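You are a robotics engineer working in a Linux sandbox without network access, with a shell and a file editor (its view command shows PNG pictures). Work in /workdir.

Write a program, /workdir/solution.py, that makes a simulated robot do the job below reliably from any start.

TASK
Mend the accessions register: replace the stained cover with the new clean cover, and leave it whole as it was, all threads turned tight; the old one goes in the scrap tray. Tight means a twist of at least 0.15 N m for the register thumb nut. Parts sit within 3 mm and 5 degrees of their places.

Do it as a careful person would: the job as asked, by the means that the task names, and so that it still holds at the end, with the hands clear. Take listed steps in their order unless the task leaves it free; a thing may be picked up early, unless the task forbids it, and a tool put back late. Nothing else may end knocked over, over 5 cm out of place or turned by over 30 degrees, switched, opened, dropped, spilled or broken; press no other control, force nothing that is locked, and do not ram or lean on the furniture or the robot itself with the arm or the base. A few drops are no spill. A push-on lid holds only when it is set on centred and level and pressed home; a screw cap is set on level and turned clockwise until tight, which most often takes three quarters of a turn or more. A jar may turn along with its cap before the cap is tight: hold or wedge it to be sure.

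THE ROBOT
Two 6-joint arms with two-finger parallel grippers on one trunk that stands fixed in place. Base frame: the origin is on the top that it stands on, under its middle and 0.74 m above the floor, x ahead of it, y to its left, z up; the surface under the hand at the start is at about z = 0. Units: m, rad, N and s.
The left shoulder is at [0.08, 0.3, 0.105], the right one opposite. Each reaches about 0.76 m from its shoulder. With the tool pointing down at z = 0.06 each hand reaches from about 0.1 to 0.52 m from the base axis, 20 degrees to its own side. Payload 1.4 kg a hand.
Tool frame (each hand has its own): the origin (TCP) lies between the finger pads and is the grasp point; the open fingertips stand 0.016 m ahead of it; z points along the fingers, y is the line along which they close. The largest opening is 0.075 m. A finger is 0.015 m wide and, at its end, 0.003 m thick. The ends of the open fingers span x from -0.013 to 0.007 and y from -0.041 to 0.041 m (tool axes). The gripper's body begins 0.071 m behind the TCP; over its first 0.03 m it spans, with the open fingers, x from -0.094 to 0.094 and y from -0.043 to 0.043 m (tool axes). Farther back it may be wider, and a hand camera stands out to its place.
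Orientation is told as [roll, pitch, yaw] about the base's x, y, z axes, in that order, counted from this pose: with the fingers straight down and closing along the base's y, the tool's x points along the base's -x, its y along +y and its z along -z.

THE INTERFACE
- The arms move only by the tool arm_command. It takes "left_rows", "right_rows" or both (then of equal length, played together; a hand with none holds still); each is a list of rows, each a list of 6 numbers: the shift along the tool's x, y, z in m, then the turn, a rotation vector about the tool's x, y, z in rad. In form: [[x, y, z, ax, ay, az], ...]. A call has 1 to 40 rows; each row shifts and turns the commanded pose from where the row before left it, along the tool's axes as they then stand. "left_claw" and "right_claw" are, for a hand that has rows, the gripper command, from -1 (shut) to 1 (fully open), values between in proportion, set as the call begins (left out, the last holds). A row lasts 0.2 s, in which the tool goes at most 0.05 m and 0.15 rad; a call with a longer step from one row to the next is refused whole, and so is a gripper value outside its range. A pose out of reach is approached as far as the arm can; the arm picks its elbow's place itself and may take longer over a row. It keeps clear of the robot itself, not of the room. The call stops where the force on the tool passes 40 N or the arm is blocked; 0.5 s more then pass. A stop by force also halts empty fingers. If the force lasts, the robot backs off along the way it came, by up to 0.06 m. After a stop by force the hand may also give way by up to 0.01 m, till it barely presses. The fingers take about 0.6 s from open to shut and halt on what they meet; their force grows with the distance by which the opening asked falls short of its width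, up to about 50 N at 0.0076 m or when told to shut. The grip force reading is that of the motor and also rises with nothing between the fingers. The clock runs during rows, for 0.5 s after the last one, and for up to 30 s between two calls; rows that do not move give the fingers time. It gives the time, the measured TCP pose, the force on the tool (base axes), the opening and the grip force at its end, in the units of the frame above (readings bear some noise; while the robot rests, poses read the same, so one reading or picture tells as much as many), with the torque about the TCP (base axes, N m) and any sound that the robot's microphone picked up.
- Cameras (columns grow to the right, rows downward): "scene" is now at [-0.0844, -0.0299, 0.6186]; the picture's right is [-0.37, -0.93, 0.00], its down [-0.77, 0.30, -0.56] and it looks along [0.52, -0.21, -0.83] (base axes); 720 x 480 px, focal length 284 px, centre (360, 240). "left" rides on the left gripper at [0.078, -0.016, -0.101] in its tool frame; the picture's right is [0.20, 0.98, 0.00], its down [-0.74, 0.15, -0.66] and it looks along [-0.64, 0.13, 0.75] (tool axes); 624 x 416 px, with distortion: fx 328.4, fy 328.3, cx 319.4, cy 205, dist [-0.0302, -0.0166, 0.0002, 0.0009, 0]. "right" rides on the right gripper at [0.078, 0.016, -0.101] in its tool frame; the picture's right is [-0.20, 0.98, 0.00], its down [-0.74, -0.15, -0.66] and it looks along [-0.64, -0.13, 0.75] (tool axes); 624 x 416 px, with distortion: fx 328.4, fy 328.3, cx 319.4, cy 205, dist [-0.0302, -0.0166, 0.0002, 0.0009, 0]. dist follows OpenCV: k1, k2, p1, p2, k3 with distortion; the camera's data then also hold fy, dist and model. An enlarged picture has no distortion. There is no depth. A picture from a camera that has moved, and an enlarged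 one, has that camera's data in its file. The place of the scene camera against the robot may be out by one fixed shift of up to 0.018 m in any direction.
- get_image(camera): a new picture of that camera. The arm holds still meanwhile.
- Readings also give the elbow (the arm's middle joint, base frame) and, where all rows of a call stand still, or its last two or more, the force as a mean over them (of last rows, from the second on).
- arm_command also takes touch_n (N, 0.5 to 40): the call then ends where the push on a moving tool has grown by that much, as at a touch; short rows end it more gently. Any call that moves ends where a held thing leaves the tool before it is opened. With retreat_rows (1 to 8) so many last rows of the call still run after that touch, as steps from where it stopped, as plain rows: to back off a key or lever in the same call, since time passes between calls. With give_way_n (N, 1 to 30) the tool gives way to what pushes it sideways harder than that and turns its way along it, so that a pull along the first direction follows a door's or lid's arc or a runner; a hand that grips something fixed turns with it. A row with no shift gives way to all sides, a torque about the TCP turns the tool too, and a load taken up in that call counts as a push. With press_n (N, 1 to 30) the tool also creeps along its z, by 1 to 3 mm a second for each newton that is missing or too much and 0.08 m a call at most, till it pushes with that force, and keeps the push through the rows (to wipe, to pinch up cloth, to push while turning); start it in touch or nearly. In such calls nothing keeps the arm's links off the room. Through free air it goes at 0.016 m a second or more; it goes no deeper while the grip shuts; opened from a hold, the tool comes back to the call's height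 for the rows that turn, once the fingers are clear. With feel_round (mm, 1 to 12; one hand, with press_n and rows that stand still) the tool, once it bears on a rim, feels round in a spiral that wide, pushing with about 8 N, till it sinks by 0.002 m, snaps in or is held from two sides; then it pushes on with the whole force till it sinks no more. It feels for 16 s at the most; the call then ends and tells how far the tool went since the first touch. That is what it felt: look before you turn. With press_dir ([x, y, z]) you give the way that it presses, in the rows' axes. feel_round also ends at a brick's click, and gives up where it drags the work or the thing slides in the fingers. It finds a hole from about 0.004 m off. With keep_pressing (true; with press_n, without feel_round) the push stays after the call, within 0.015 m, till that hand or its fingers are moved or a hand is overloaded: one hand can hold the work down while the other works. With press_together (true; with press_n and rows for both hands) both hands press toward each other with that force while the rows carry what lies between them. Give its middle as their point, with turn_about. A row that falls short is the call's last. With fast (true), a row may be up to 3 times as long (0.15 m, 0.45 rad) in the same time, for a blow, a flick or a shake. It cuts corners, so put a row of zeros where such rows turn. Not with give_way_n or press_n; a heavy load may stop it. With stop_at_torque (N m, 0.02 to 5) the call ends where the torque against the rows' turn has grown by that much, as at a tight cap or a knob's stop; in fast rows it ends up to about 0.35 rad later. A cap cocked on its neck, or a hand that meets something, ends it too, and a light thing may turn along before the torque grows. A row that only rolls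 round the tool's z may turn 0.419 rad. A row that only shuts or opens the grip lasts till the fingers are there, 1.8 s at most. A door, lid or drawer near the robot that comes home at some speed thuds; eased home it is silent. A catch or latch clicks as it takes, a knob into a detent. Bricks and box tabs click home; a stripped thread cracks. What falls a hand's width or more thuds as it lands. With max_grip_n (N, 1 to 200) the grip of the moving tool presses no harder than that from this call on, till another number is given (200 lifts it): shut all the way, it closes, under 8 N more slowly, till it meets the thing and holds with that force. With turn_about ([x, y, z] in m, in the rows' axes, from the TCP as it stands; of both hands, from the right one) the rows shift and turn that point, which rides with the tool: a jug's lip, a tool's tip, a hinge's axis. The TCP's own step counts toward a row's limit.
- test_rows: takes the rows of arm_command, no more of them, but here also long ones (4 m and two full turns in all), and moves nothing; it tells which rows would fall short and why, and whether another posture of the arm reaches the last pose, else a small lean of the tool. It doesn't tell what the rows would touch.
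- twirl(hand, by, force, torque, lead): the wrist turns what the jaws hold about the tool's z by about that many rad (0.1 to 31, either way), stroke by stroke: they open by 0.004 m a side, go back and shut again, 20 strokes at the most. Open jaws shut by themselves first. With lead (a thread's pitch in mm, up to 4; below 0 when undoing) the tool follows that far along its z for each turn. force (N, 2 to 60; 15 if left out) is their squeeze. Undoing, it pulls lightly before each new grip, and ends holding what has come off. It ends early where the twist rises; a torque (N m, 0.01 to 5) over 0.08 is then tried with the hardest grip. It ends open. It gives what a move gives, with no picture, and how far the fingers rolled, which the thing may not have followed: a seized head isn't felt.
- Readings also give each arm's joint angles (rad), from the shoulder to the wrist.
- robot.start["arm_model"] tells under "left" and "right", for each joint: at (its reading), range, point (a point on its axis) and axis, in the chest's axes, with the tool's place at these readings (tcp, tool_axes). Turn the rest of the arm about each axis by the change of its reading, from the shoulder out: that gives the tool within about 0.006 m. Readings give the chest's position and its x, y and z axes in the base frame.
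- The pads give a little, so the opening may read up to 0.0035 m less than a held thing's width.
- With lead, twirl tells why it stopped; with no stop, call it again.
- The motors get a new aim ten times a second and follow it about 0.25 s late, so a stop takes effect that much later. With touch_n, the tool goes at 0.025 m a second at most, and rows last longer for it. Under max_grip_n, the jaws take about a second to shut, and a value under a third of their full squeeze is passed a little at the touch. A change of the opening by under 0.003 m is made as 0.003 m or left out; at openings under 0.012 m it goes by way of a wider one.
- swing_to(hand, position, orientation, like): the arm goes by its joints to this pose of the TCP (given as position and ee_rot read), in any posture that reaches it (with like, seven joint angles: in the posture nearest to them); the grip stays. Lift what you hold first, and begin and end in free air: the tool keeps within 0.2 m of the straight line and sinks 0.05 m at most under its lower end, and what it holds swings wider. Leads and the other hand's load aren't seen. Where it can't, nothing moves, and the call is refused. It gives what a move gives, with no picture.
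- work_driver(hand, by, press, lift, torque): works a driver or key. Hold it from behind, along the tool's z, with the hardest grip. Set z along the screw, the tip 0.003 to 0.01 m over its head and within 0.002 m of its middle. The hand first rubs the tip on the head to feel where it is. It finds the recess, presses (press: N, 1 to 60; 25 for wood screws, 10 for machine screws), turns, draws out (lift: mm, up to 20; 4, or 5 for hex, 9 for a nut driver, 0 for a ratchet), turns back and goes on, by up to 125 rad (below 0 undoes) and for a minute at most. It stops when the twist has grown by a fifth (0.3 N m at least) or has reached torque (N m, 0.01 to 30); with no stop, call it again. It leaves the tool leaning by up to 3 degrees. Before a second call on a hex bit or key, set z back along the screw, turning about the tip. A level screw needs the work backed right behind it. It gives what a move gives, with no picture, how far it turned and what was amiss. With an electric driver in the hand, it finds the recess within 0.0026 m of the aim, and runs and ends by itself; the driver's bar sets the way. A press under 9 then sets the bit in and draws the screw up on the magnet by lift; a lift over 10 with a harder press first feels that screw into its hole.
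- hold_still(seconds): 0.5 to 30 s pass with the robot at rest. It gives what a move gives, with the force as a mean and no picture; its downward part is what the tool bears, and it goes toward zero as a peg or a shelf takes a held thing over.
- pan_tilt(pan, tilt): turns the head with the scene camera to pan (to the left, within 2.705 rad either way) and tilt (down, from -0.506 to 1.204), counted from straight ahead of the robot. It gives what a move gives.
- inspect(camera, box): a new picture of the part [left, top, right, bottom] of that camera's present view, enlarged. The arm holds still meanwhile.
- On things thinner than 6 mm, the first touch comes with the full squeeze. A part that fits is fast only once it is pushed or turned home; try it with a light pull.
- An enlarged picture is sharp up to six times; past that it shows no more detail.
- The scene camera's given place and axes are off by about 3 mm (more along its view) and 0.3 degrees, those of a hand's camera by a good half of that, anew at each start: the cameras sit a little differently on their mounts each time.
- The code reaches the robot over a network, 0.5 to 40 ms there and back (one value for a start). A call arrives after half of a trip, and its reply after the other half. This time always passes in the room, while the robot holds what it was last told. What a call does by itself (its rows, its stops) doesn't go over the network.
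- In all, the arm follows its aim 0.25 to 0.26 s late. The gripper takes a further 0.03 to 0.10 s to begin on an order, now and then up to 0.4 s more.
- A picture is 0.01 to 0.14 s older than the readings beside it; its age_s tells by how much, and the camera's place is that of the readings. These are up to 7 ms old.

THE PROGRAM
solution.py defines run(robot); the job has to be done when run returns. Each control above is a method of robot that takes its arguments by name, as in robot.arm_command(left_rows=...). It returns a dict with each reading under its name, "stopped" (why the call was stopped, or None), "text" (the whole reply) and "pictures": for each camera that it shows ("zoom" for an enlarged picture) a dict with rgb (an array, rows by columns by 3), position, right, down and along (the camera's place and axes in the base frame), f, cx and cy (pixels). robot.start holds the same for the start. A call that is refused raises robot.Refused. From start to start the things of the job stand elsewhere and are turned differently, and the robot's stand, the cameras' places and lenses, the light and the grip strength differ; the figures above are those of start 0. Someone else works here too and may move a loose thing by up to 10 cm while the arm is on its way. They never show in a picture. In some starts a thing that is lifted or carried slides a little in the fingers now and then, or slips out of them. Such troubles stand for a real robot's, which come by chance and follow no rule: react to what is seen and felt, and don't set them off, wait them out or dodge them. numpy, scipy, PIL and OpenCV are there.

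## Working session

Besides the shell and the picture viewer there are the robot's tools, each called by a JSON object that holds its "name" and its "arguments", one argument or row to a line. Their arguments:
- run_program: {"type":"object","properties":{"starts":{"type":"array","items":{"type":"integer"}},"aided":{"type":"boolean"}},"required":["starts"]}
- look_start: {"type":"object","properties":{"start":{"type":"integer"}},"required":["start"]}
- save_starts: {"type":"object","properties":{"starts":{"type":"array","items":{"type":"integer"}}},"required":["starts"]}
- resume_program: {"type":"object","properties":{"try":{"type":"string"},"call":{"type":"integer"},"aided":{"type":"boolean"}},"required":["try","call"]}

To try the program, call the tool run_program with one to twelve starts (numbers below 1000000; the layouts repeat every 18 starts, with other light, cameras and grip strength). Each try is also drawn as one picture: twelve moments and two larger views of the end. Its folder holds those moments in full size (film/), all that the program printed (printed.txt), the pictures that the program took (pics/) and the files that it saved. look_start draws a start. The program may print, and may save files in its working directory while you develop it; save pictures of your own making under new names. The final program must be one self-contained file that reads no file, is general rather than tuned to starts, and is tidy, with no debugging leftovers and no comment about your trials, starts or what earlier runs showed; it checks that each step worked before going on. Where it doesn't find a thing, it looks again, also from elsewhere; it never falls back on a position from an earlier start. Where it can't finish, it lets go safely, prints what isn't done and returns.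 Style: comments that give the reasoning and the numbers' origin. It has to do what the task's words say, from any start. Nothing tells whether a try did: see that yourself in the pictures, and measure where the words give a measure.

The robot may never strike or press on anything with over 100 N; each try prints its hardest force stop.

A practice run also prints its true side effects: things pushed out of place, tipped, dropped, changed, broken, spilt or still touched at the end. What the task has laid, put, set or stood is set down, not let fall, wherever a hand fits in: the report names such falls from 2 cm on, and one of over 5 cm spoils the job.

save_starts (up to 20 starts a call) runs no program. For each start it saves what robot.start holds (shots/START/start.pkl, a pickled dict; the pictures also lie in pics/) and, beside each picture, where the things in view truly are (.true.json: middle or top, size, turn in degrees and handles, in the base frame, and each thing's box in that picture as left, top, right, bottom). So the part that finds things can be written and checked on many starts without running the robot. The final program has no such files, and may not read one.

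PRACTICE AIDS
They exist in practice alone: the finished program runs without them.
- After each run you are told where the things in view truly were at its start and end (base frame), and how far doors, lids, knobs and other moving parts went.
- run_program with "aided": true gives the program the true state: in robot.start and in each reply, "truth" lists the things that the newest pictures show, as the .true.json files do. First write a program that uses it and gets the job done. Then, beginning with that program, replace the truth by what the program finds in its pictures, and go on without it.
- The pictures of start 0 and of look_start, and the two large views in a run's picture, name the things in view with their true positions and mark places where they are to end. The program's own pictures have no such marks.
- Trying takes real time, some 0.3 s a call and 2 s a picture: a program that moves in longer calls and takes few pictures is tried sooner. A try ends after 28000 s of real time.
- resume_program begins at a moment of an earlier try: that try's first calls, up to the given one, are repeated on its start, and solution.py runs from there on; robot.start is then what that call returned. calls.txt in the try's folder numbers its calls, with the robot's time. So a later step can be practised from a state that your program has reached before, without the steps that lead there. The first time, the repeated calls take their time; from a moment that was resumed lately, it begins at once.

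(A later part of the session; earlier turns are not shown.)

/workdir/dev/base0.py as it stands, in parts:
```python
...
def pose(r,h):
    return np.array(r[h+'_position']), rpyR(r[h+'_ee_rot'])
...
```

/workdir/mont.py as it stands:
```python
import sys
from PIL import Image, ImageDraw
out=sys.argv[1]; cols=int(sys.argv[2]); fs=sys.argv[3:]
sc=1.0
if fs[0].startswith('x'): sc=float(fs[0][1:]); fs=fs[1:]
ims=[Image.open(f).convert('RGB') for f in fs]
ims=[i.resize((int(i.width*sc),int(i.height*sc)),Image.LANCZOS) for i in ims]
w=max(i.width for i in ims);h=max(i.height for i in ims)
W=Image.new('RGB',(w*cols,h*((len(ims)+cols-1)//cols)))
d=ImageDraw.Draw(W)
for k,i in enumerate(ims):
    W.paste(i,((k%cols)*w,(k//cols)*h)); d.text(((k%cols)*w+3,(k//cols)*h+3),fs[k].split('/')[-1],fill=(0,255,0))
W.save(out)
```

```bash
cd /workdir && sed -n '62,150p' tmp/a1.txt | sed 's/fkerr \[[^]]*\]//' | awk 'NR%2==0 || NR>60' | cut -c1-170; ls runs/004_start2/pics/*.png | tr '\n' ' '
```

```text
ax3  perr [-1.8 -0.9 -6.4] q [ 492  476 1362 1329 1583  492] dq [  2  -6 -19  14  14   2] tau [ 0.03  0.59  0.88  0.38 -0.   -0.06]
ax3  perr [-0.4  1.9 -2.6] q [ 495  476 1344 1347 1609  493] dq [ 10   8 -22  17  14  12] tau [-0.18  0.71  1.34  0.77  0.13 -0.15]
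ax3  perr [-0.4  2.  -1.1] q [ 500  476 1337 1354 1620  496] dq [  5   8 -15  10   3   9] tau [-0.15  0.48  1.23  0.82  0.11 -0.1 ]
ax3  perr [ 0.4  1.9 -0.8] q [ 494  476 1337 1352 1609  496] dq [  0  -7   6  -8 -12  -2] tau [-0.07 -0.2  -0.45 -0.28  0.    0.06]
ax3  perr [-0.5 -0.8 -1.2] q [ 491  474 1342 1345 1586  494] dq [ -9 -19  22 -22 -16 -12] tau [ 0.18 -0.34 -1.01 -0.73 -0.13  0.16]
ax3  perr [-1.1 -0.3 -6.9] q [ 479  468 1376 1314 1559  479] dq [ -9 -26   8 -11 -15  -8] tau [ 0.09 -0.41 -1.53 -1.21 -0.08  0.18]
ax3  perr [-0.2 -0.9 -6.2] q [ 467  459 1387 1299 1530  470] dq [ -8 -31  17 -16 -13 -10] tau [ 0.06 -0.41 -1.69 -1.33 -0.12  0.24]
ax3  perr [ 0.2 -0.4 -6.5] q [ 461  451 1399 1286 1521  464] dq [ -2 -23   5  -3  -4  -4] tau [-0.08 -0.22 -1.25 -1.05 -0.04  0.13]
ax3  perr [-1.3 -1.  -6.9] q [ 467  452 1400 1289 1526  466] dq [  3 -11 -16  14  18   5] tau [-0.09  0.59  0.67  0.18  0.07 -0.07]
ax3  perr [-0.6  2.5 -3.3] q [ 470  451 1384 1309 1554  466] dq [ 12   4 -21  14  17  16] tau [-0.13  0.75  1.4   0.78  0.13 -0.18]
ax4  perr [-0.2  2.1  2.8] q [ 470  459 1350 1342 1553  472] dq [  7  23 -20  15   4   4] tau [-0.1   0.64  1.8   1.29  0.17 -0.2 ]
ax4  perr [0.1 1.8 2.5] q [ 469  487 1314 1375 1551  471] dq [  1  23 -19  16  -7  -1] tau [ 0.05  0.63  1.66  1.16  0.12 -0.14]
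ax4  perr [0.6 2.5 2.1] q [ 467  503 1294 1394 1551  471] dq [ 4  6  0 -3 -7 -1] tau [ 0.07  0.    0.28  0.29  0.04 -0.04]
ax4  perr [ 1.2  1.  -1.9] q [ 470  501 1312 1372 1552  472] dq [  6 -19  18 -15   5   4] tau [-0.24 -0.39 -1.31 -0.99  0.01  0.06]
ax4  perr [ 1.4  1.  -5. ] q [ 471  486 1343 1340 1554  473] dq [ 11 -31  20 -17  16   9] tau [-0.41 -0.51 -1.8  -1.39  0.03  0.06]
ax4  perr [ 0.6  0.9 -5.9] q [ 479  465 1374 1312 1568  476] dq [ 10 -37  24 -22  16  12] tau [-0.36 -0.52 -1.78 -1.35  0.05  0.06]
ax4  perr [ 1.   1.4 -5.1] q [ 485  436 1407 1278 1586  481] dq [ 10 -34  24 -22  13  12] tau [-0.29 -0.53 -1.74 -1.29  0.02  0.04]
ax4  perr [ 0.8  1.3 -5.6] q [ 487  422 1428 1258 1591  482] dq [  7 -20   3  -2   8  12] tau [ 0.01 -0.12 -0.87 -0.77 -0.    0.06]
ax4  perr [-0.6  2.5 -3.2] q [ 486  423 1417 1276 1590  482] dq [  3   5 -20  13  -5   6] tau [ 0.02  0.74  1.42  0.81  0.12 -0.13]
ax4  perr [-0.9  2.3  1.9] q [ 483  432 1387 1308 1582  481] dq [ -1  23 -23  15 -11   1] tau [ 0.07  0.72  1.85  1.25  0.08 -0.09]
ax5  perr [-1.   1.8  1.6] q [ 483  432 1387 1308 1583  497] dq [ -4  20 -19  13 -12  12] tau [ 0.23  0.68  1.79  1.2   0.09 -0.17]
ax5  perr [-1.5  1.1  1.8] q [ 483  432 1387 1312 1584  528] dq [ -6  17 -15   9 -13   9] tau [ 0.18  0.69  1.65  1.1   0.07 -0.18]
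ax5  perr [-1.3  0.6  1.6] q [ 482  432 1388 1310 1581  532] dq [ -6  17 -16  11 -11   4] tau [ 0.35  0.53  1.55  1.12 -0.04 -0.09]
ax5  perr [-1.5  0.9  1.5] q [ 483  432 1388 1310 1582  523] dq [ -4  20 -21  12 -11 -14] tau [ 0.3   0.52  1.62  1.17 -0.03 -0.05]
ax5  perr [-1.4  1.7  1.3] q [ 483  434 1386 1310 1580  497] dq [  0  21 -22  13  -9 -14] tau [ 0.18  0.72  1.72  1.15  0.04 -0.04]
ax5  perr [-0.5  2.   2.1] q [ 484  442 1373 1318 1580  465] dq [  1  16 -13   6  -9 -10] tau [ 0.21  0.45  1.32  0.95 -0.   -0.  ]
ax5  perr [-0.5  1.5  2. ] q [ 488  443 1371 1317 1581  443] dq [  0  17 -14   8 -11 -15] tau [-0.04  0.32  1.    0.72  0.08 -0.02]
ax5  perr [-0.1  3.   1.8] q [ 484  443 1371 1317 1578  430] dq [  4  17 -15   8  -8  -2] tau [ 0.15  0.55  1.52  1.08  0.04 -0.07]
ax5  perr [-0.2  2.   2.1] q [ 486  443 1370 1318 1581  446] dq [ -1  14 -10   6 -11   9] tau [ 0.01  0.15  0.64  0.5   0.04 -0.08]
ax5  perr [-0.2  1.7  2. ] q [ 484  443 1371 1319 1581  474] dq [ -2  12  -7   4 -10   8] tau [ 0.15  0.59  1.42  0.95  0.05 -0.1 ]
ax5  perr [-0.2  1.7  2. ] q [ 484  443 1371 1319 1581  474] dq [ -2  12  -7   4 -10   8] tau [ 0.07  0.48  1.39  0.98  0.09 -0.12]
ax5  perr [-0.2  1.7  2. ] q [ 484  443 1371 1319 1581  474] dq [ -2  12  -7   4 -10   8] tau [ 0.07  0.5   1.42  1.02  0.1  -0.13]
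ax5  perr [-0.2  1.7  2. ] q [ 484  443 1371 1319 1581  474] dq [ -2  12  -7   4 -10   8] tau [ 0.1   0.52  1.42  1.01  0.09 -0.15]
ax5  perr [-0.2  1.7  2. ] q [ 484  443 1371 1319 1581  474] dq [ -2  12  -7   4 -10   8] tau [ 0.1   0.53  1.44  1.02  0.09 -0.12]
yaw  perr [ 6.1 -0.6 -7.9] q [  765   439  1301  1407  1580 -1015] dq [  7 -27   5  16  -9 -13] tau [ 0.02 -0.47 -1.65 -1.33  0.15 -0.19]
yaw  perr [-1.  -1.2  1.8] q [ 733  471 1212 1442 1580 -490] dq [-10  20 -20  18  -9  13] tau [ 0.15  0.54  1.48  1.08 -0.13  0.05]
yaw  perr [-2.2 -0.1  1.6] q [ 668  494 1177 1456 1578   50] dq [ -9  22 -24  16  -8   9] tau [ 0.18  0.71  1.86  1.39 -0.05  0.01]
yaw  perr [ 1.7 -2.1 -2.1] q [ 604  494 1195 1456 1579  581] dq [ -8 -17  17  -4  -9  15] tau [ 0.09 -0.52 -1.3  -0.95 -0.07  0.07]
yaw  perr [-1.  -0.5 -6.5] q [ 561  416 1328 1425 1580 1141] dq [ -8 -26  10 -11  -9  12] tau [ 0.02 -0.47 -1.51 -1.14 -0.14  0.16]
yaw  perr [-0.3 -0.8 -5.4] q [ 550  313 1461 1394 1578 1731] dq [ -6 -30  19 -17  -8  13] tau [ 0.06 -0.28 -1.27 -0.99 -0.14  0.16]
yaw  perr [-0.5  2.2  0.8] q [ 551  373 1356 1404 1578 1160] dq [  2  16 -18  10  -7  -7] tau [ 0.28  0.74  1.75  1.15  0.1  -0.17]
yaw  perr [1.3 4.  1.3] q [ 588  453 1238 1434 1579  609] dq [  9  24 -27  19  -9 -12] tau [-0.06  0.64  1.67  1.2   0.14 -0.1 ]
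yaw  perr [1.3 3.5 2.2] q [ 651  497 1171 1460 1579   71] dq [  8  19 -17  12  -8 -12] tau [-0.15  0.67  1.71  1.28  0.12 -0.02]
yaw  perr [4.5 1.8 0.8] q [ 714  497 1178 1461 1579 -468] dq [ 9 -6 13 -1 -8 -9] tau [-0.18 -0.48 -0.96 -0.64  0.16 -0.02]
yaw2  perr [0.3 0.  0.9] q [  233  -124  1960  1318  1582 -1561] dq [ -7 -13  13 -12 -11 -13] tau [ 0.14 -0.29 -1.08 -0.6   0.09 -0.06]
yaw2  perr [-7.3  1.8 -1.7] q [ 171  -16 1873 1306 1580 -752] dq [ -6  12 -23 -10  -9  16] tau [ 0.    0.41  1.48  0.95 -0.07  0.11]
yaw2  perr [-7.2  0.6 -1.3] q [  44   33 1820 1305 1582   27] dq [ -8  12 -21  -8 -12   9] tau [ 0.19  0.33  1.29  0.83 -0.11  0.01]
yaw2  perr [ 2.   0.2 -1.6] q [ -81   10 1843 1304 1583  797] dq [-10 -23  17  -8 -13  12] tau [ 0.06 -0.25 -1.25 -0.83 -0.07  0.1 ]
yaw2  perr [ 2.9  0.3 -1.1] q [-133 -133 1971 1307 1582 1643] dq [ -8 -19  14   1 -12  16] tau [ 0.05 -0.29 -1.27 -0.85 -0.15  0.13]
xz  perr [-8.3  4.4  0. ] q [  19  196 1753 1216 1580   42] dq [ 12  10 -17 -17  -9 -11] tau [-0.19  0.49  1.56  1.07  0.14 -0.  ]
xz  perr [-0.8  3.9 -1.4] q [  22  198 1473 1464 1582   43] dq [  9  11 -17  13 -11 -12] tau [-0.17  0.3   1.    0.63  0.14 -0.01]
xz  perr [-0.4  2.8  8.5] q [  22  342 1526 1260 1581   43] dq [  5  17  13 -16 -11 -16] tau [-0.07 -0.43 -0.38  0.04  0.04  0.03]
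xz  perr [-1.7  2.8  1.4] q [  23  357 1255 1518 1582   44] dq [  5  18 -18  11 -12 -16] tau [-0.16  0.29  1.28  1.    0.09  0.  ]
xz  perr [-0.6  1.9  9.2] q [  23  506 1289 1333 1581   40] dq [  2  17  13 -16 -11 -15] tau [-0.09 -0.55 -0.47 -0.05  0.1   0.03]
xz  perr [  2.6   1.7 -15. ] q [  23  517 1085 1501 1580   39] dq [   2   54 -139  124   -9  -14] tau [-0.03  0.39  1.35  1.13 -0.03  0.07]
runs/004_start2/pics/000_left.png runs/004_start2/pics/000_right.png runs/004_start2/pics/000_scene.png runs/004_start2/pics/001_zoom.png runs/004_start2/pics/002_zoom.png runs/004_start2/pics/157_left.png runs/004_start2/pics/159_left.png runs/004_start2/pics/161_left.png runs/004_start2/pics/164_left.png runs/004_start2/pics/166_left.png runs/004_start2/pics/168_left.png runs/004_start2/pics/170_left.png runs/004_start2/pics/172_left.png runs/004_start2/pics/175_left.png runs/004_start2/pics/177_left.png runs/004_start2/pics/179_left.png runs/004_start2/pics/181_left.png runs/004_start2/pics/183_left.png runs/004_start2/pics/186_left.png runs/004_start2/pics/188_left.png runs/004_start2/pics/190_left.png runs/004_start2/pics/192_left.png runs/004_start2/pics/194_left.png runs/004_start2/pics/197_left.png runs/004_start2/pics/199_left.png runs/004_start2/pics/201_left.png 
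```

```bash
cd /workdir && python3 mont.py tmp/a.png 2 runs/004_start2/pics/00[12]_zoom.png; python3 mont.py tmp/b.png 4 x0.6 $(ls runs/004_start2/pics/*_left.png | tail -n +2)
```

```text
(no output)
```

View /workdir/tmp/a.png

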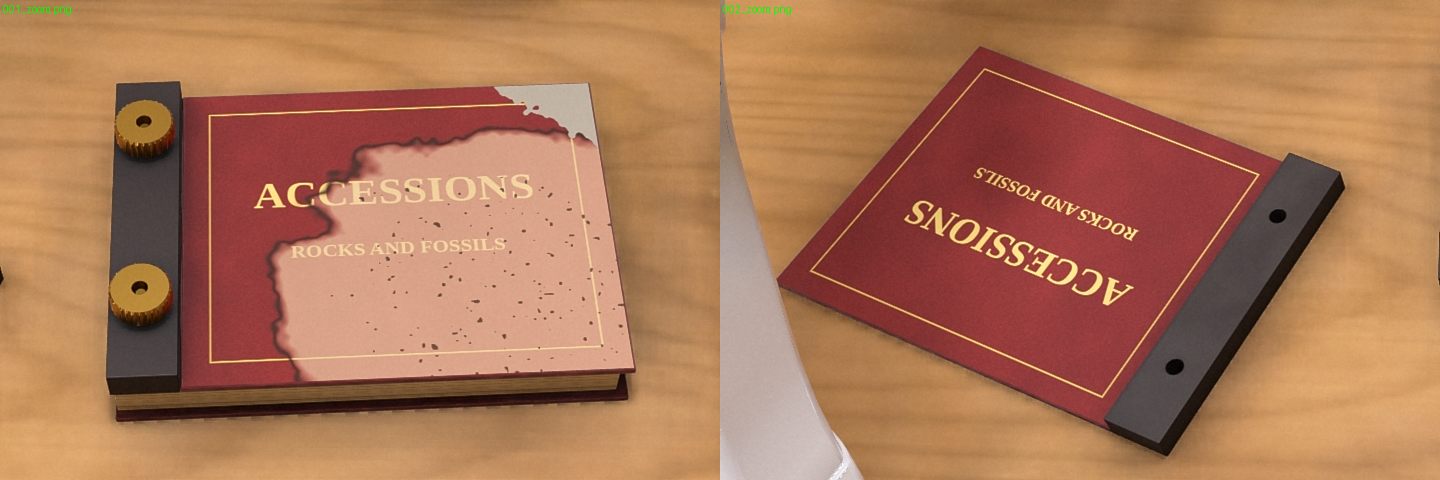

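View /workdir/tmp/b.png

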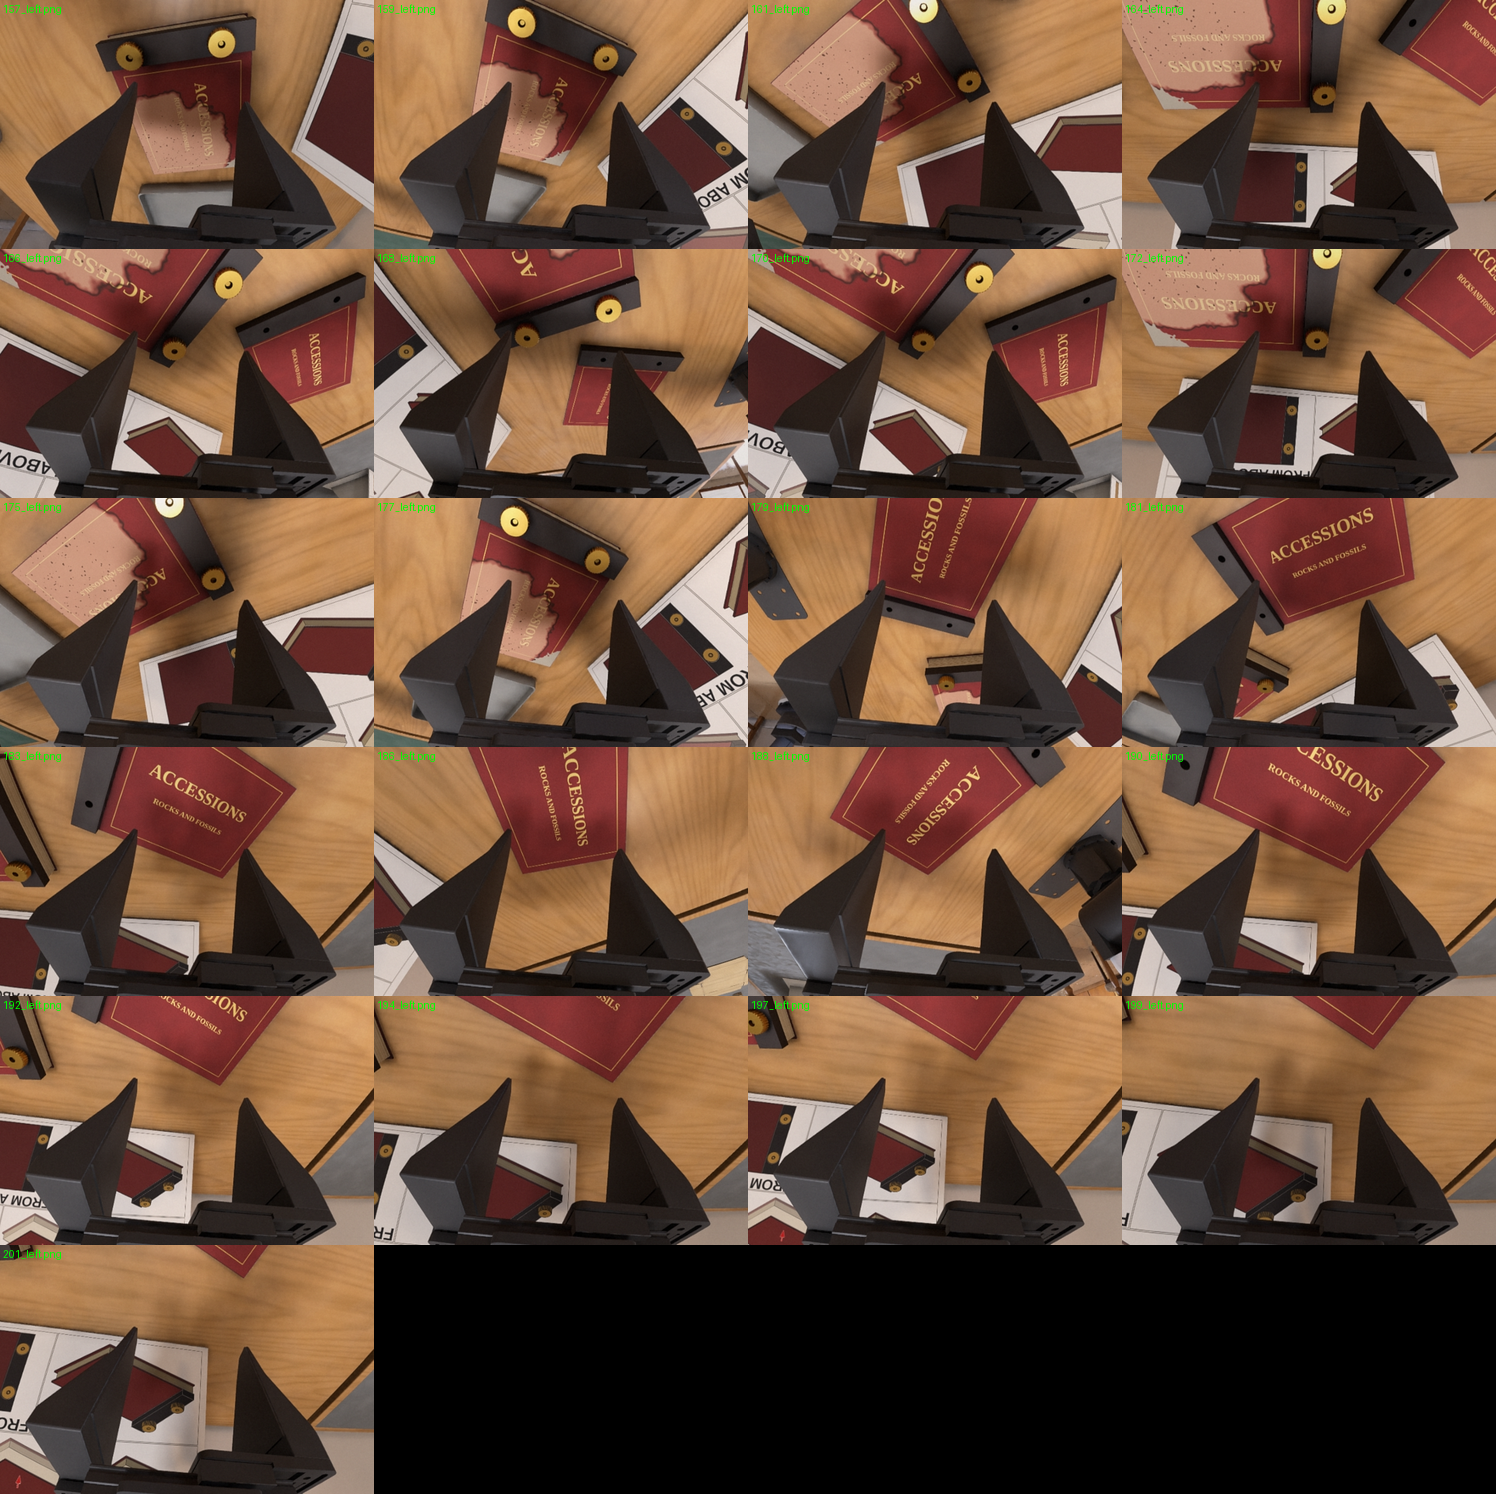

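```bash
cd /workdir && cat > dev/a2.py <<'EOF'
import sys; sys.path.insert(0,'dev')
from base0 import *
from scipy.optimize import least_squares
np.set_printoptions(precision=4,suppress=True,linewidth=200)
L=pickle.load(open('runs/004_start2/log.pkl','rb'))
def cam(p):
    R=np.array([p['right'],p['down'],p['along']]).T; u,_,v=np.linalg.svd(R); return np.array(p['position']),u@v
def back(p,uv,z):
    c,R=cam(p); d=R@np.array([(uv[0]-p['cx'])/p['f'],(uv[1]-p['cy'])/p['f'],1]); return c+d*(z-c[2])/d[2]
pics=[e['r']['pictures']['zoom'] for e in L['log'][:2]]
for p,(cx,cy,yaw,z0),n in zip(pics,[(0.347,0.01,-85,.022),(0.299,0.289,69,0)],'ab'):
    c,R=cam(p); a=np.radians(yaw); Ro=Rot.from_rotvec([0,0,a]).as_matrix()
    outs=[]
    for z in (0.0025,0.014):
        xs=np.arange(-0.125,0.125,0.00025); ys=np.arange(0.09,-0.09,-0.00025)
        X,Y=np.meshgrid(xs,ys); P=np.stack([X,Y,np.full_like(X,z+z0)],-1)@Ro.T+[cx,cy,0]
        Q=(P-c)@R; u=Q[...,0]/Q[...,2]*p['f']+p['cx']; v=Q[...,1]/Q[...,2]*p['f']+p['cy']
        im=cv2.remap(p['rgb'],u.astype('f4'),v.astype('f4'),cv2.INTER_CUBIC)
        outs.append(im)
    cv2.imwrite(f'tmp/r{n}.png',outs[0][...,::-1])
p=pics[1]; Ro=Rot.from_rotvec([0,0,np.radians(69)]).as_matrix()
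for n,uv,z in [('b',(259,46),.0025),('b',(58,283),.0025),('f',(264,69),.0025),('f',(539,174),.0025),('f',(383,397),.0025),('f',(90,271),.0025),('t',(569,153),.014),('t',(621,172),.014),('t',(445,442),.014),('t',(385,419),.014),('h',(557,216),.014),('h',(454,367),.014)]:
    print(n,(back(p,uv,z)-[0.299,0.289,0])@Ro*1e3)
EOF
python3 dev/a2.py; python3 mont.py tmp/a.png 1 tmp/ra.png tmp/rb.png
```

```text
b [109.5043 -65.8717   2.5   ]
b [109.2584  83.624    2.5   ]
f [ 98.2208 -54.7622   2.5   ]
f [-61.1746 -53.7641   2.5   ]
f [-59.9296  74.004    2.5   ]
f [100.07    72.8447   2.5   ]
t [-74.3494 -63.9197  14.    ]
t [-102.3254  -64.0317   14.    ]
t [-102.2782   84.6991   14.    ]
t [-73.0233  85.6472  14.    ]
h [-87.3717 -31.1695  14.    ]
h [-86.4103  53.282   14.    ]
```

View /workdir/tmp/a.png

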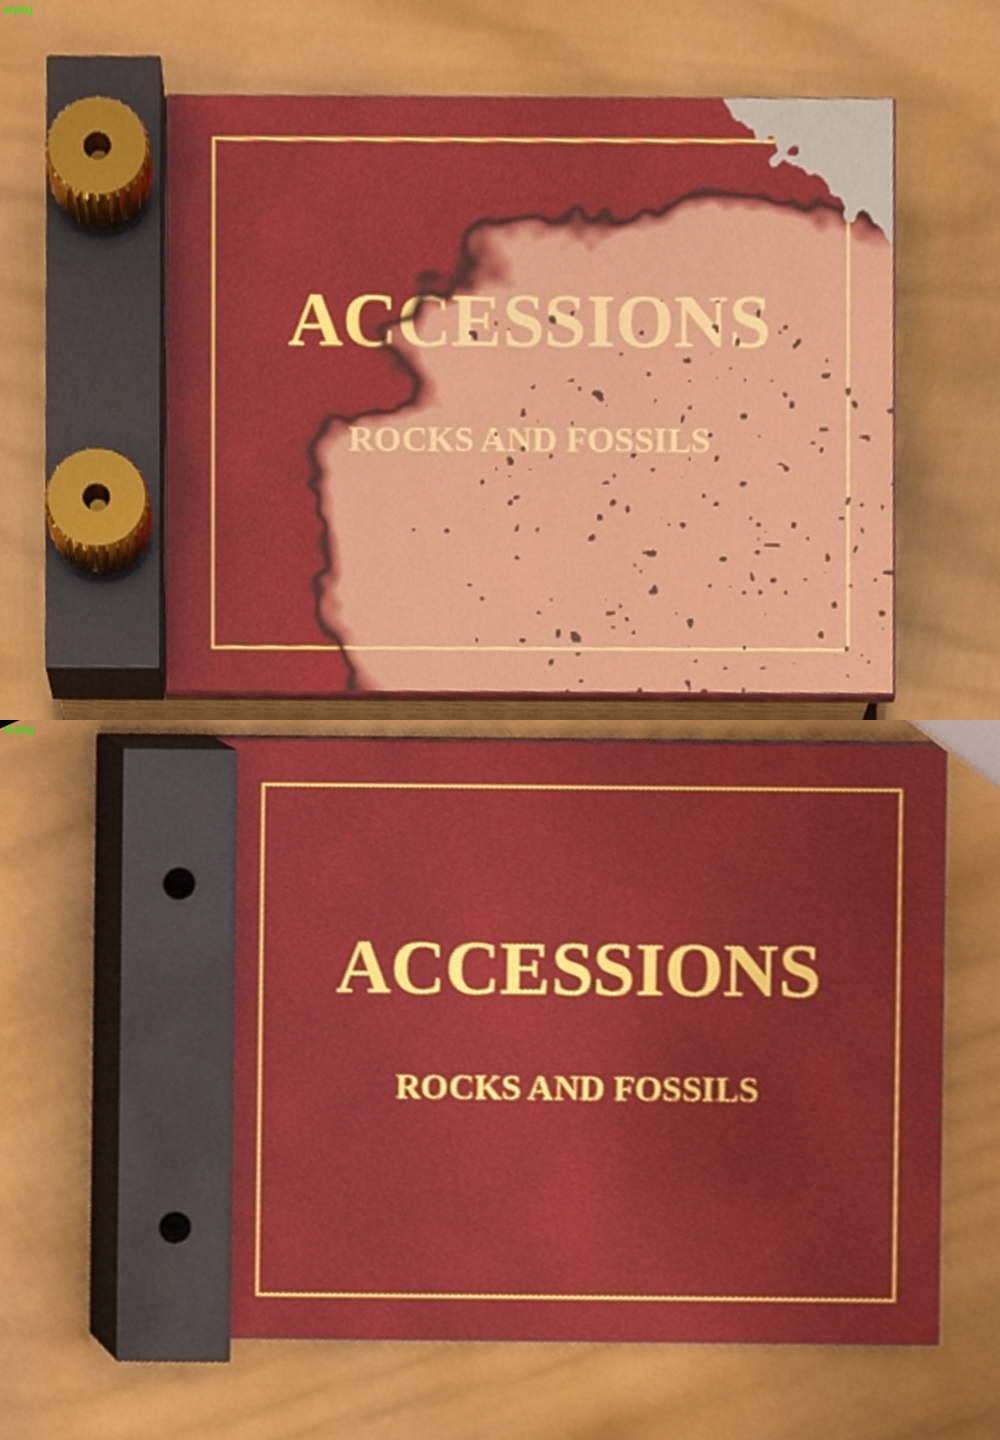

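```bash
cd /workdir && cat > dev/vis0.py <<'EOF'
from base0 import *
from scipy.ndimage import gaussian_filter1d
def T_(R=np.eye(3),p=(0,0,0)):
    T=np.eye(4);T[:3,:3]=R;T[:3,3]=p;return T
def rv(v): return Rot.from_rotvec(v).as_matrix()
def rz(a): return rv([0,0,a])
def ap(T,P): return np.asarray(P)@T[:3,:3].T+T[:3,3]
inv=np.linalg.inv
def ortho(M):
    u,_,v=np.linalg.svd(M);return u@v
class View:
    def __init__(s,p):
        s.rgb=p['rgb']; s.T=T_(ortho(np.array([p['right'],p['down'],p['along']]).T),p['position'])
        s.f=np.array([p['f'],p.get('fy',p['f'])]); s.c=np.array([p['cx'],p['cy']])-.5; s.dist=p.get('dist')
        s.img=s.rgb.astype('f4'); s.h,s.w=s.rgb.shape[:2]
    def px(s,Q):
        z=np.maximum(Q[...,2],1e-3); x=Q[...,0]/z; y=Q[...,1]/z
        if s.dist is not None:
            k1,k2,p1,p2,k3=s.dist; r2=np.minimum(x*x+y*y,2.0); g=1+r2*(k1+r2*(k2+r2*k3))
            x,y=x*g+2*p1*x*y+p2*(r2+2*x*x),y*g+p1*(r2+2*y*y)+2*p2*x*y
        return np.stack([x,y],-1)*s.f+s.c
G=dict(bx1=-.077,hx=-.091,hy=.042,hr=.0039,fx0=-.066,fx1=.094,fy=.064,bz=.0025,nr=.0122,nh=.0032,nz=.027)
# kinds: weights on log rgb of the step from inside to outside
W={'gold':(0,1,0),'out':(-.3,1,-.7),'bar':(1,0,-.3),'lip':(-.33,-.33,-.33),'hole':(.33,.33,.33),'nut':(-1,0,.7),'bore':(.5,.5,0)}
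KINDS=list(W)
def line(a,b,n,kind,step=.004):
    a=np.array(a,float);b=np.array(b,float);k=int(np.linalg.norm(b-a)/step)
    t=(np.arange(k)+1)/(k+1); d=(b-a)/np.linalg.norm(b-a)
    return np.c_[a+t[:,None]*(b-a),np.tile(d,(k,1)),np.tile(n,(k,1)),np.full(k,KINDS.index(kind))]
def circle(c,r,kind,k=20):
    a=np.arange(k)*2*np.pi/k; n=np.c_[np.cos(a),np.sin(a),0*a]
    return np.c_[np.array(c)+r*n,-n[:,1],n[:,0],0*a,n,np.full(k,KINDS.index(kind))]
def cover(eye,nuts,g=G,fix=None):
    E=[];z=g['bz'];x0,x1,y=g['fx0'],g['fx1'],g['fy'];b=g['bx1']
    E+=[line((x0,-.064,z),(x0,.064,z),(-1,0,0),'gold'),line((x1,-.064,z),(x1,.064,z),(1,0,0),'gold')]
    for s in (-1,1):
        E.append(line((-.066,s*y,z),(.094,s*y,z),(0,s,0),'gold'))
        if s*eye[1]<.075 or not nuts: E.append(line((-.07,s*.075,z*(s*eye[1]<.075)),(.105 if not nuts else -.04,s*.075,z*(s*eye[1]<.075)),(0,s,0),'out'))
        E.append(line((-.105,s*.075,.014),(-.077,s*.075,.014),(0,s,0),'lip' if s*eye[1]>.075 else 'bar',.003))
        if nuts: E+=[circle((g['hx'],s*g['hy'],g['nz']),g['nh'],'bore')]
        else: E.append(circle((g['hx'],s*g['hy'],.014),g['hr'],'hole'))
    if not nuts: E.append(line((.105,-.075,z*(eye[0]<.105)),(.105,.075,z*(eye[0]<.105)),(1,0,0),'out'))
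    E.append(line((-.105,-.075,.014),(-.105,.075,.014),(-1,0,0),'lip' if eye[0]<-.105 else 'bar'))
    E.append(line((b,-.075,.014),(b,.075,.014),(1,0,0),'lip' if eye[0]>-.077 else 'bar'))
    if eye[0]>-.077: E.append(line((b,-.075,z),(b,.075,z),(1,0,0),'bar'))
    if eye[0]<-.105: E.append(line((-.105,-.075,0),(-.105,.075,0),(-1,0,0),'bar'))
    return np.vstack(E)
def measure(v,T,E,reach,mask=None):
    Q=ap(T,E[:,:3]);u=v.px(Q);t=v.px(ap(T,E[:,:3]+1e-4*E[:,3:6]))-u;t/=np.linalg.norm(t,axis=1)[:,None]+1e-12
    n=np.c_[-t[:,1],t[:,0]]; dn=((v.px(ap(T,E[:,:3]+1e-4*E[:,6:9]))-u)*n).sum(1); n*=np.sign(dn)[:,None]
    k=np.arange(-reach-5,reach+6); prof=0
    for o in (-1.5,0,1.5):
        S=(u[:,None]+k[None,:,None]*n[:,None]+o*t[:,None]).astype('f4')
        prof=prof+cv2.remap(v.img,S[...,0],S[...,1],cv2.INTER_LINEAR,borderMode=cv2.BORDER_REPLICATE)/3
    Wm=np.array([W[x] for x in KINDS])[E[:,9].astype(int)]
    s=(np.sqrt(prof+4)*Wm[:,None]).sum(-1)
    sg=max(1.,np.median(abs(dn))*1e4*.0005)
    r=np.where(E[:,9:10]==0,-gaussian_filter1d(s,sg,order=2,axis=1)*sg*sg*2,gaussian_filter1d(s,1.,order=1,axis=1)*2.5)[:,4:-4]
    peak=(r[:,1:-1]>=r[:,:-2])&(r[:,1:-1]>r[:,2:])
    sc=np.where(peak,r[:,1:-1],0)*(1-.5*(np.arange(-reach,reach+1)/reach)**2)
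    i=sc.argmax(1);a=np.arange(len(E));y0,y1,y2=r[a,i],r[a,i+1],r[a,i+2]
    d=i-reach+.5*(y0-y2)/np.minimum(y0-2*y1+y2,-1e-9)
    seen=(Q[:,2]>.02)&(u>3).all(1)&(u[:,0]<v.w-4)&(u[:,1]<v.h-4)
    if mask is not None: seen&=~mask[np.clip(u[:,1].astype(int),0,v.h-1),np.clip(u[:,0].astype(int),0,v.w-1)]
    return u+np.clip(d,-reach,reach)[:,None]*n,n,seen,seen&(sc[a,i]>.45)
def fit(v,T,model,reaches=(14,10,7,5,3,3),mask=None,sig=(.02,.02,.02,.1,.1,.1),piv=None):
    T0=T.copy();x=np.zeros(6);sig=np.array(sig); piv=T0[:3,3] if piv is None else piv
    def at(x):
        R=rv(x[3:]);return T_(R,piv-R@piv+x[:3])@T0
    for reach in reaches:
        T=at(x);E=model(inv(T)[:3,3]);m,n,seen,ok=measure(v,T,E,reach,mask)
        res=lambda x:((v.px(ap(at(x),E[ok,:3]))-m[ok])*n[ok]).sum(1)
        for it in range(6):
            r=res(x);J=np.array([(res(x+1e-6*e)-r)*1e6 for e in np.eye(6)]).T
            c=max(reach*.6/(1+it*.5),.7);w=1/(1+(r/c)**2)**2/c**2
            H=J.T@(J*w[:,None])+np.diag(sig**-2.);x=x-np.linalg.solve(H,J.T@(w*r)+x/sig**2)
    r=res(x);good=np.zeros(len(E),bool);good[np.where(ok)[0][abs(r)<1.5]]=True
    return at(x),dict(E=E,m=m,n=n,seen=seen,good=good,rms=np.sqrt(np.mean(r[abs(r)<1.5]**2)),sd=np.sqrt(np.diag(inv(H))))
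def draw(v,T,info,name=None):
    im=v.rgb.copy();u=v.px(ap(T,info['E'][:,:3]))
    for p,s,g in zip(u,info['seen'],info['good']):
        if s: cv2.circle(im,(int(round(p[0])),int(round(p[1]))),1,(0,255,0) if g else (0,128,255),-1)
    if name: cv2.imwrite(name,im[...,::-1])
    return im
EOF
cat > dev/a3.py <<'EOF'
import sys; sys.path.insert(0,'dev')
from vis0 import *
np.set_printoptions(precision=2,suppress=True,linewidth=200)
L=pickle.load(open('runs/004_start2/log.pkl','rb'))
REG=T_(rz(np.radians(-85)),(0.347,0.01,.022)); CL=T_(rz(np.radians(69)),(0.299,0.289,0))
last=None;k=0;out=[]
for e in L['log']:
    if e['name']=='arm_command': last=e
    if e['name'] not in('get_image','inspect'): continue
    pic=list(e['r']['pictures'].values())[0]; v=View(pic)
    reg=k==0 or 2<=k<12
    O=REG if reg else CL; best=None
    H=T_(*pose(last['r'],'left')[::-1]) if last else O
    piv=ap(inv(v.T),H[:3,3])
    rng=np.random.default_rng(0)
    for t in range(25):
        R=rv(rng.normal(size=3)*(.04 if last else .005)); T0=T_(R,piv-R@piv+rng.normal(size=3)*.006)@inv(v.T)@O
        try: T,info=fit(v,T0,lambda eye:cover(eye,reg),reaches=(20,14,10,7,5,3,3),piv=piv)
        except Exception as ex: continue
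        if best is None or info['good'].sum()>best[1]['good'].sum(): best=T,info
    T,info=best; draw(v,T,info,f'tmp/f{k:02d}.png')
    Ht=O@inv(T)@inv(v.T)@H
    w=Rot.from_matrix(Ht[:3,:3]@H[:3,:3].T).as_rotvec()
    print(k,info['good'].sum(),info['seen'].sum(),round(info['rms'],2),'q',last and last['r']['left_joint angles'],'dp',(Ht[:3,3]-H[:3,3])*1e3,'w',np.degrees(w),'wtool',np.degrees(H[:3,:3].T@w),'dptool',H[:3,:3].T@(Ht[:3,3]-H[:3,3])*1e3)
    k+=1
EOF
python3 dev/a3.py 2>/dev/null; python3 mont.py tmp/a.png 3 x0.8 tmp/f0[0-58].png tmp/f1[245].png
```

```text
0 258 320 0.42 q None dp [ 8.97 -6.05  0.44] w [ 0.01 -0.49  0.14] wtool [ 0.49 -0.03  0.14] dptool [6.81 8.4  0.44]
1 390 436 0.32 q None dp [ 8.03 -7.25 -0.49] w [-0.61 -0.34  0.38] wtool [-0.53  0.45  0.38] dptool [ -3.89 -10.09  -0.49]
2 225 327 0.54 q [0.764, 0.438, 0.0, 1.302, 1.407, 1.58, -1.016] dp [ 7.72 -0.81 -2.79] w [ 4.76  1.41 -3.45] wtool [2.33 4.36 3.47] dptool [0.78 7.72 2.8 ]
3 219 308 0.47 q [0.733, 0.471, 0.0, 1.211, 1.443, 1.58, -0.49] dp [ 3.2  -2.61 -3.07] w [ 4.95 -1.58 -2.74] wtool [-3.14  4.07  2.84] dptool [-3.51  2.06  3.14]
4 190 285 0.47 q [0.668, 0.494, 0.0, 1.178, 1.456, 1.58, 0.049] dp [4.63 1.96 0.56] w [ 3.01  0.08 -3.5 ] wtool [-2.36  1.79  3.54] dptool [-2.64  4.28 -0.49]
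5 178 239 0.53 q [0.604, 0.494, 0.0, 1.197, 1.456, 1.58, 0.581] dp [ 4.26  3.66 -1.53] w [ 2.99  0.8  -3.51] wtool [-2.96  0.84  3.53] dptool [-4.17  3.74  1.58]
6 199 229 0.56 q [0.56, 0.415, 0.0, 1.33, 1.424, 1.578, 1.14] dp [ 2.1   3.83 -2.99] w [ 3.4   0.91 -3.36] wtool [-3.35 -1.19  3.31] dptool [-3.86  1.97  3.04]
7 205 230 0.56 q [0.55, 0.314, 0.0, 1.461, 1.396, 1.58, 1.731] dp [ 0.81  4.16 -3.42] w [ 3.14  1.05 -3.33] wtool [-2.12 -2.6   3.29] dptool [-4.11  0.74  3.49]
8 193 224 0.54 q [0.552, 0.374, 0.0, 1.356, 1.403, 1.58, 1.161] dp [ 3.49  4.16 -2.37] w [ 3.19  0.6  -3.12] wtool [-2.93 -1.32  3.15] dptool [-5.22  1.42  2.42]
9 174 210 0.58 q [0.588, 0.456, 0.0, 1.236, 1.436, 1.578, 0.607] dp [ 8.49  4.52 -7.75] w [ 4.31 -0.27 -2.49] wtool [-4.26 -0.36  2.57] dptool [-8.44  4.36  7.89]
10 182 273 0.46 q [0.651, 0.497, 0.0, 1.169, 1.461, 1.58, 0.072] dp [5.74 4.11 0.51] w [ 3.    0.12 -2.99] wtool [-2.4   1.72  3.04] dptool [-2.56  6.59 -0.43]
11 227 310 0.63 q [0.714, 0.497, 0.0, 1.18, 1.459, 1.58, -0.468] dp [ 7.6  -0.01 -0.22] w [ 5.31  1.12 -3.19] wtool [-0.98  5.31  3.24] dptool [-2.89  7.03  0.3 ]
12 302 323 0.35 q [0.232, -0.124, 0.0, 1.96, 1.318, 1.581, -1.562] dp [ 0.92 -1.66  0.84] w [ 2.    1.47 -2.92] wtool [1.84 1.66 2.92] dptool [-1.41  1.26 -0.87]
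13 342 355 0.46 q [0.171, -0.016, 0.0, 1.871, 1.306, 1.58, -0.752] dp [ 0.2  -0.81  1.47] w [ 1.9   0.95 -2.88] wtool [-0.45  2.11  2.85] dptool [-0.74 -0.34 -1.49]
14 285 316 0.41 q [0.044, 0.033, 0.0, 1.82, 1.304, 1.581, 0.024] dp [0.04 1.16 0.88] w [ 1.33  1.42 -3.2 ] wtool [-1.35  1.4   3.2 ] dptool [-0.01  1.18 -0.86]
15 206 214 0.14 q [-0.082, 0.01, 0.0, 1.841, 1.304, 1.583, 0.796] dp [-1.74 -1.11 -0.46] w [ 1.52  2.04 -3.06] wtool [-2.55  0.07  3.06] dptool [1.96 0.62 0.47]
16 235 268 0.25 q [-0.134, -0.131, 0.0, 1.97, 1.307, 1.583, 1.644] dp [-2.23 -1.69 -2.31] w [ 1.24  2.62 -2.93] wtool [-2.28 -1.76  2.95] dptool [1.23 2.52 2.31]
17 227 239 0.4 q [0.019, 0.195, 0.0, 1.752, 1.216, 1.581, 0.042] dp [0.4  2.13 1.2 ] w [ 1.48  1.6  -2.59] wtool [-1.58  1.54  2.56] dptool [-0.43  2.13 -1.19]
18 175 181 0.26 q [0.021, 0.199, 0.0, 1.473, 1.464, 1.581, 0.042] dp [-1.18  8.43  1.08] w [-0.53  0.73 -3.33] wtool [0.54 0.7  3.33] dptool [ 0.99  8.47 -0.99]
19 123 123 0.07 q [0.023, 0.342, 0.0, 1.525, 1.26, 1.581, 0.042] dp [ 2.15  5.82 -1.19] w [ 0.    1.55 -3.04] wtool [0.01 1.52 3.06] dptool [-2.26  5.77  1.28]
20 107 107 0.06 q [0.023, 0.356, 0.0, 1.255, 1.518, 1.581, 0.042] dp [ 1.43 10.18 -1.31] w [-0.88  1.13 -3.14] wtool [0.9  1.11 3.14] dptool [-1.63 10.14  1.44]
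21 59 59 0.07 q [0.023, 0.506, 0.0, 1.29, 1.333, 1.581, 0.04] dp [ 2.62  6.49 -2.11] w [-0.4   2.16 -2.89] wtool [0.4  2.14 2.9 ] dptool [-2.71  6.42  2.21]
22 37 37 0.09 q [0.023, 0.518, 0.0, 1.084, 1.501, 1.581, 0.038] dp [ 2.8   9.39 -2.29] w [-0.83  1.25 -2.76] wtool [0.91 1.25 2.74] dptool [-2.85  9.32  2.48]
```

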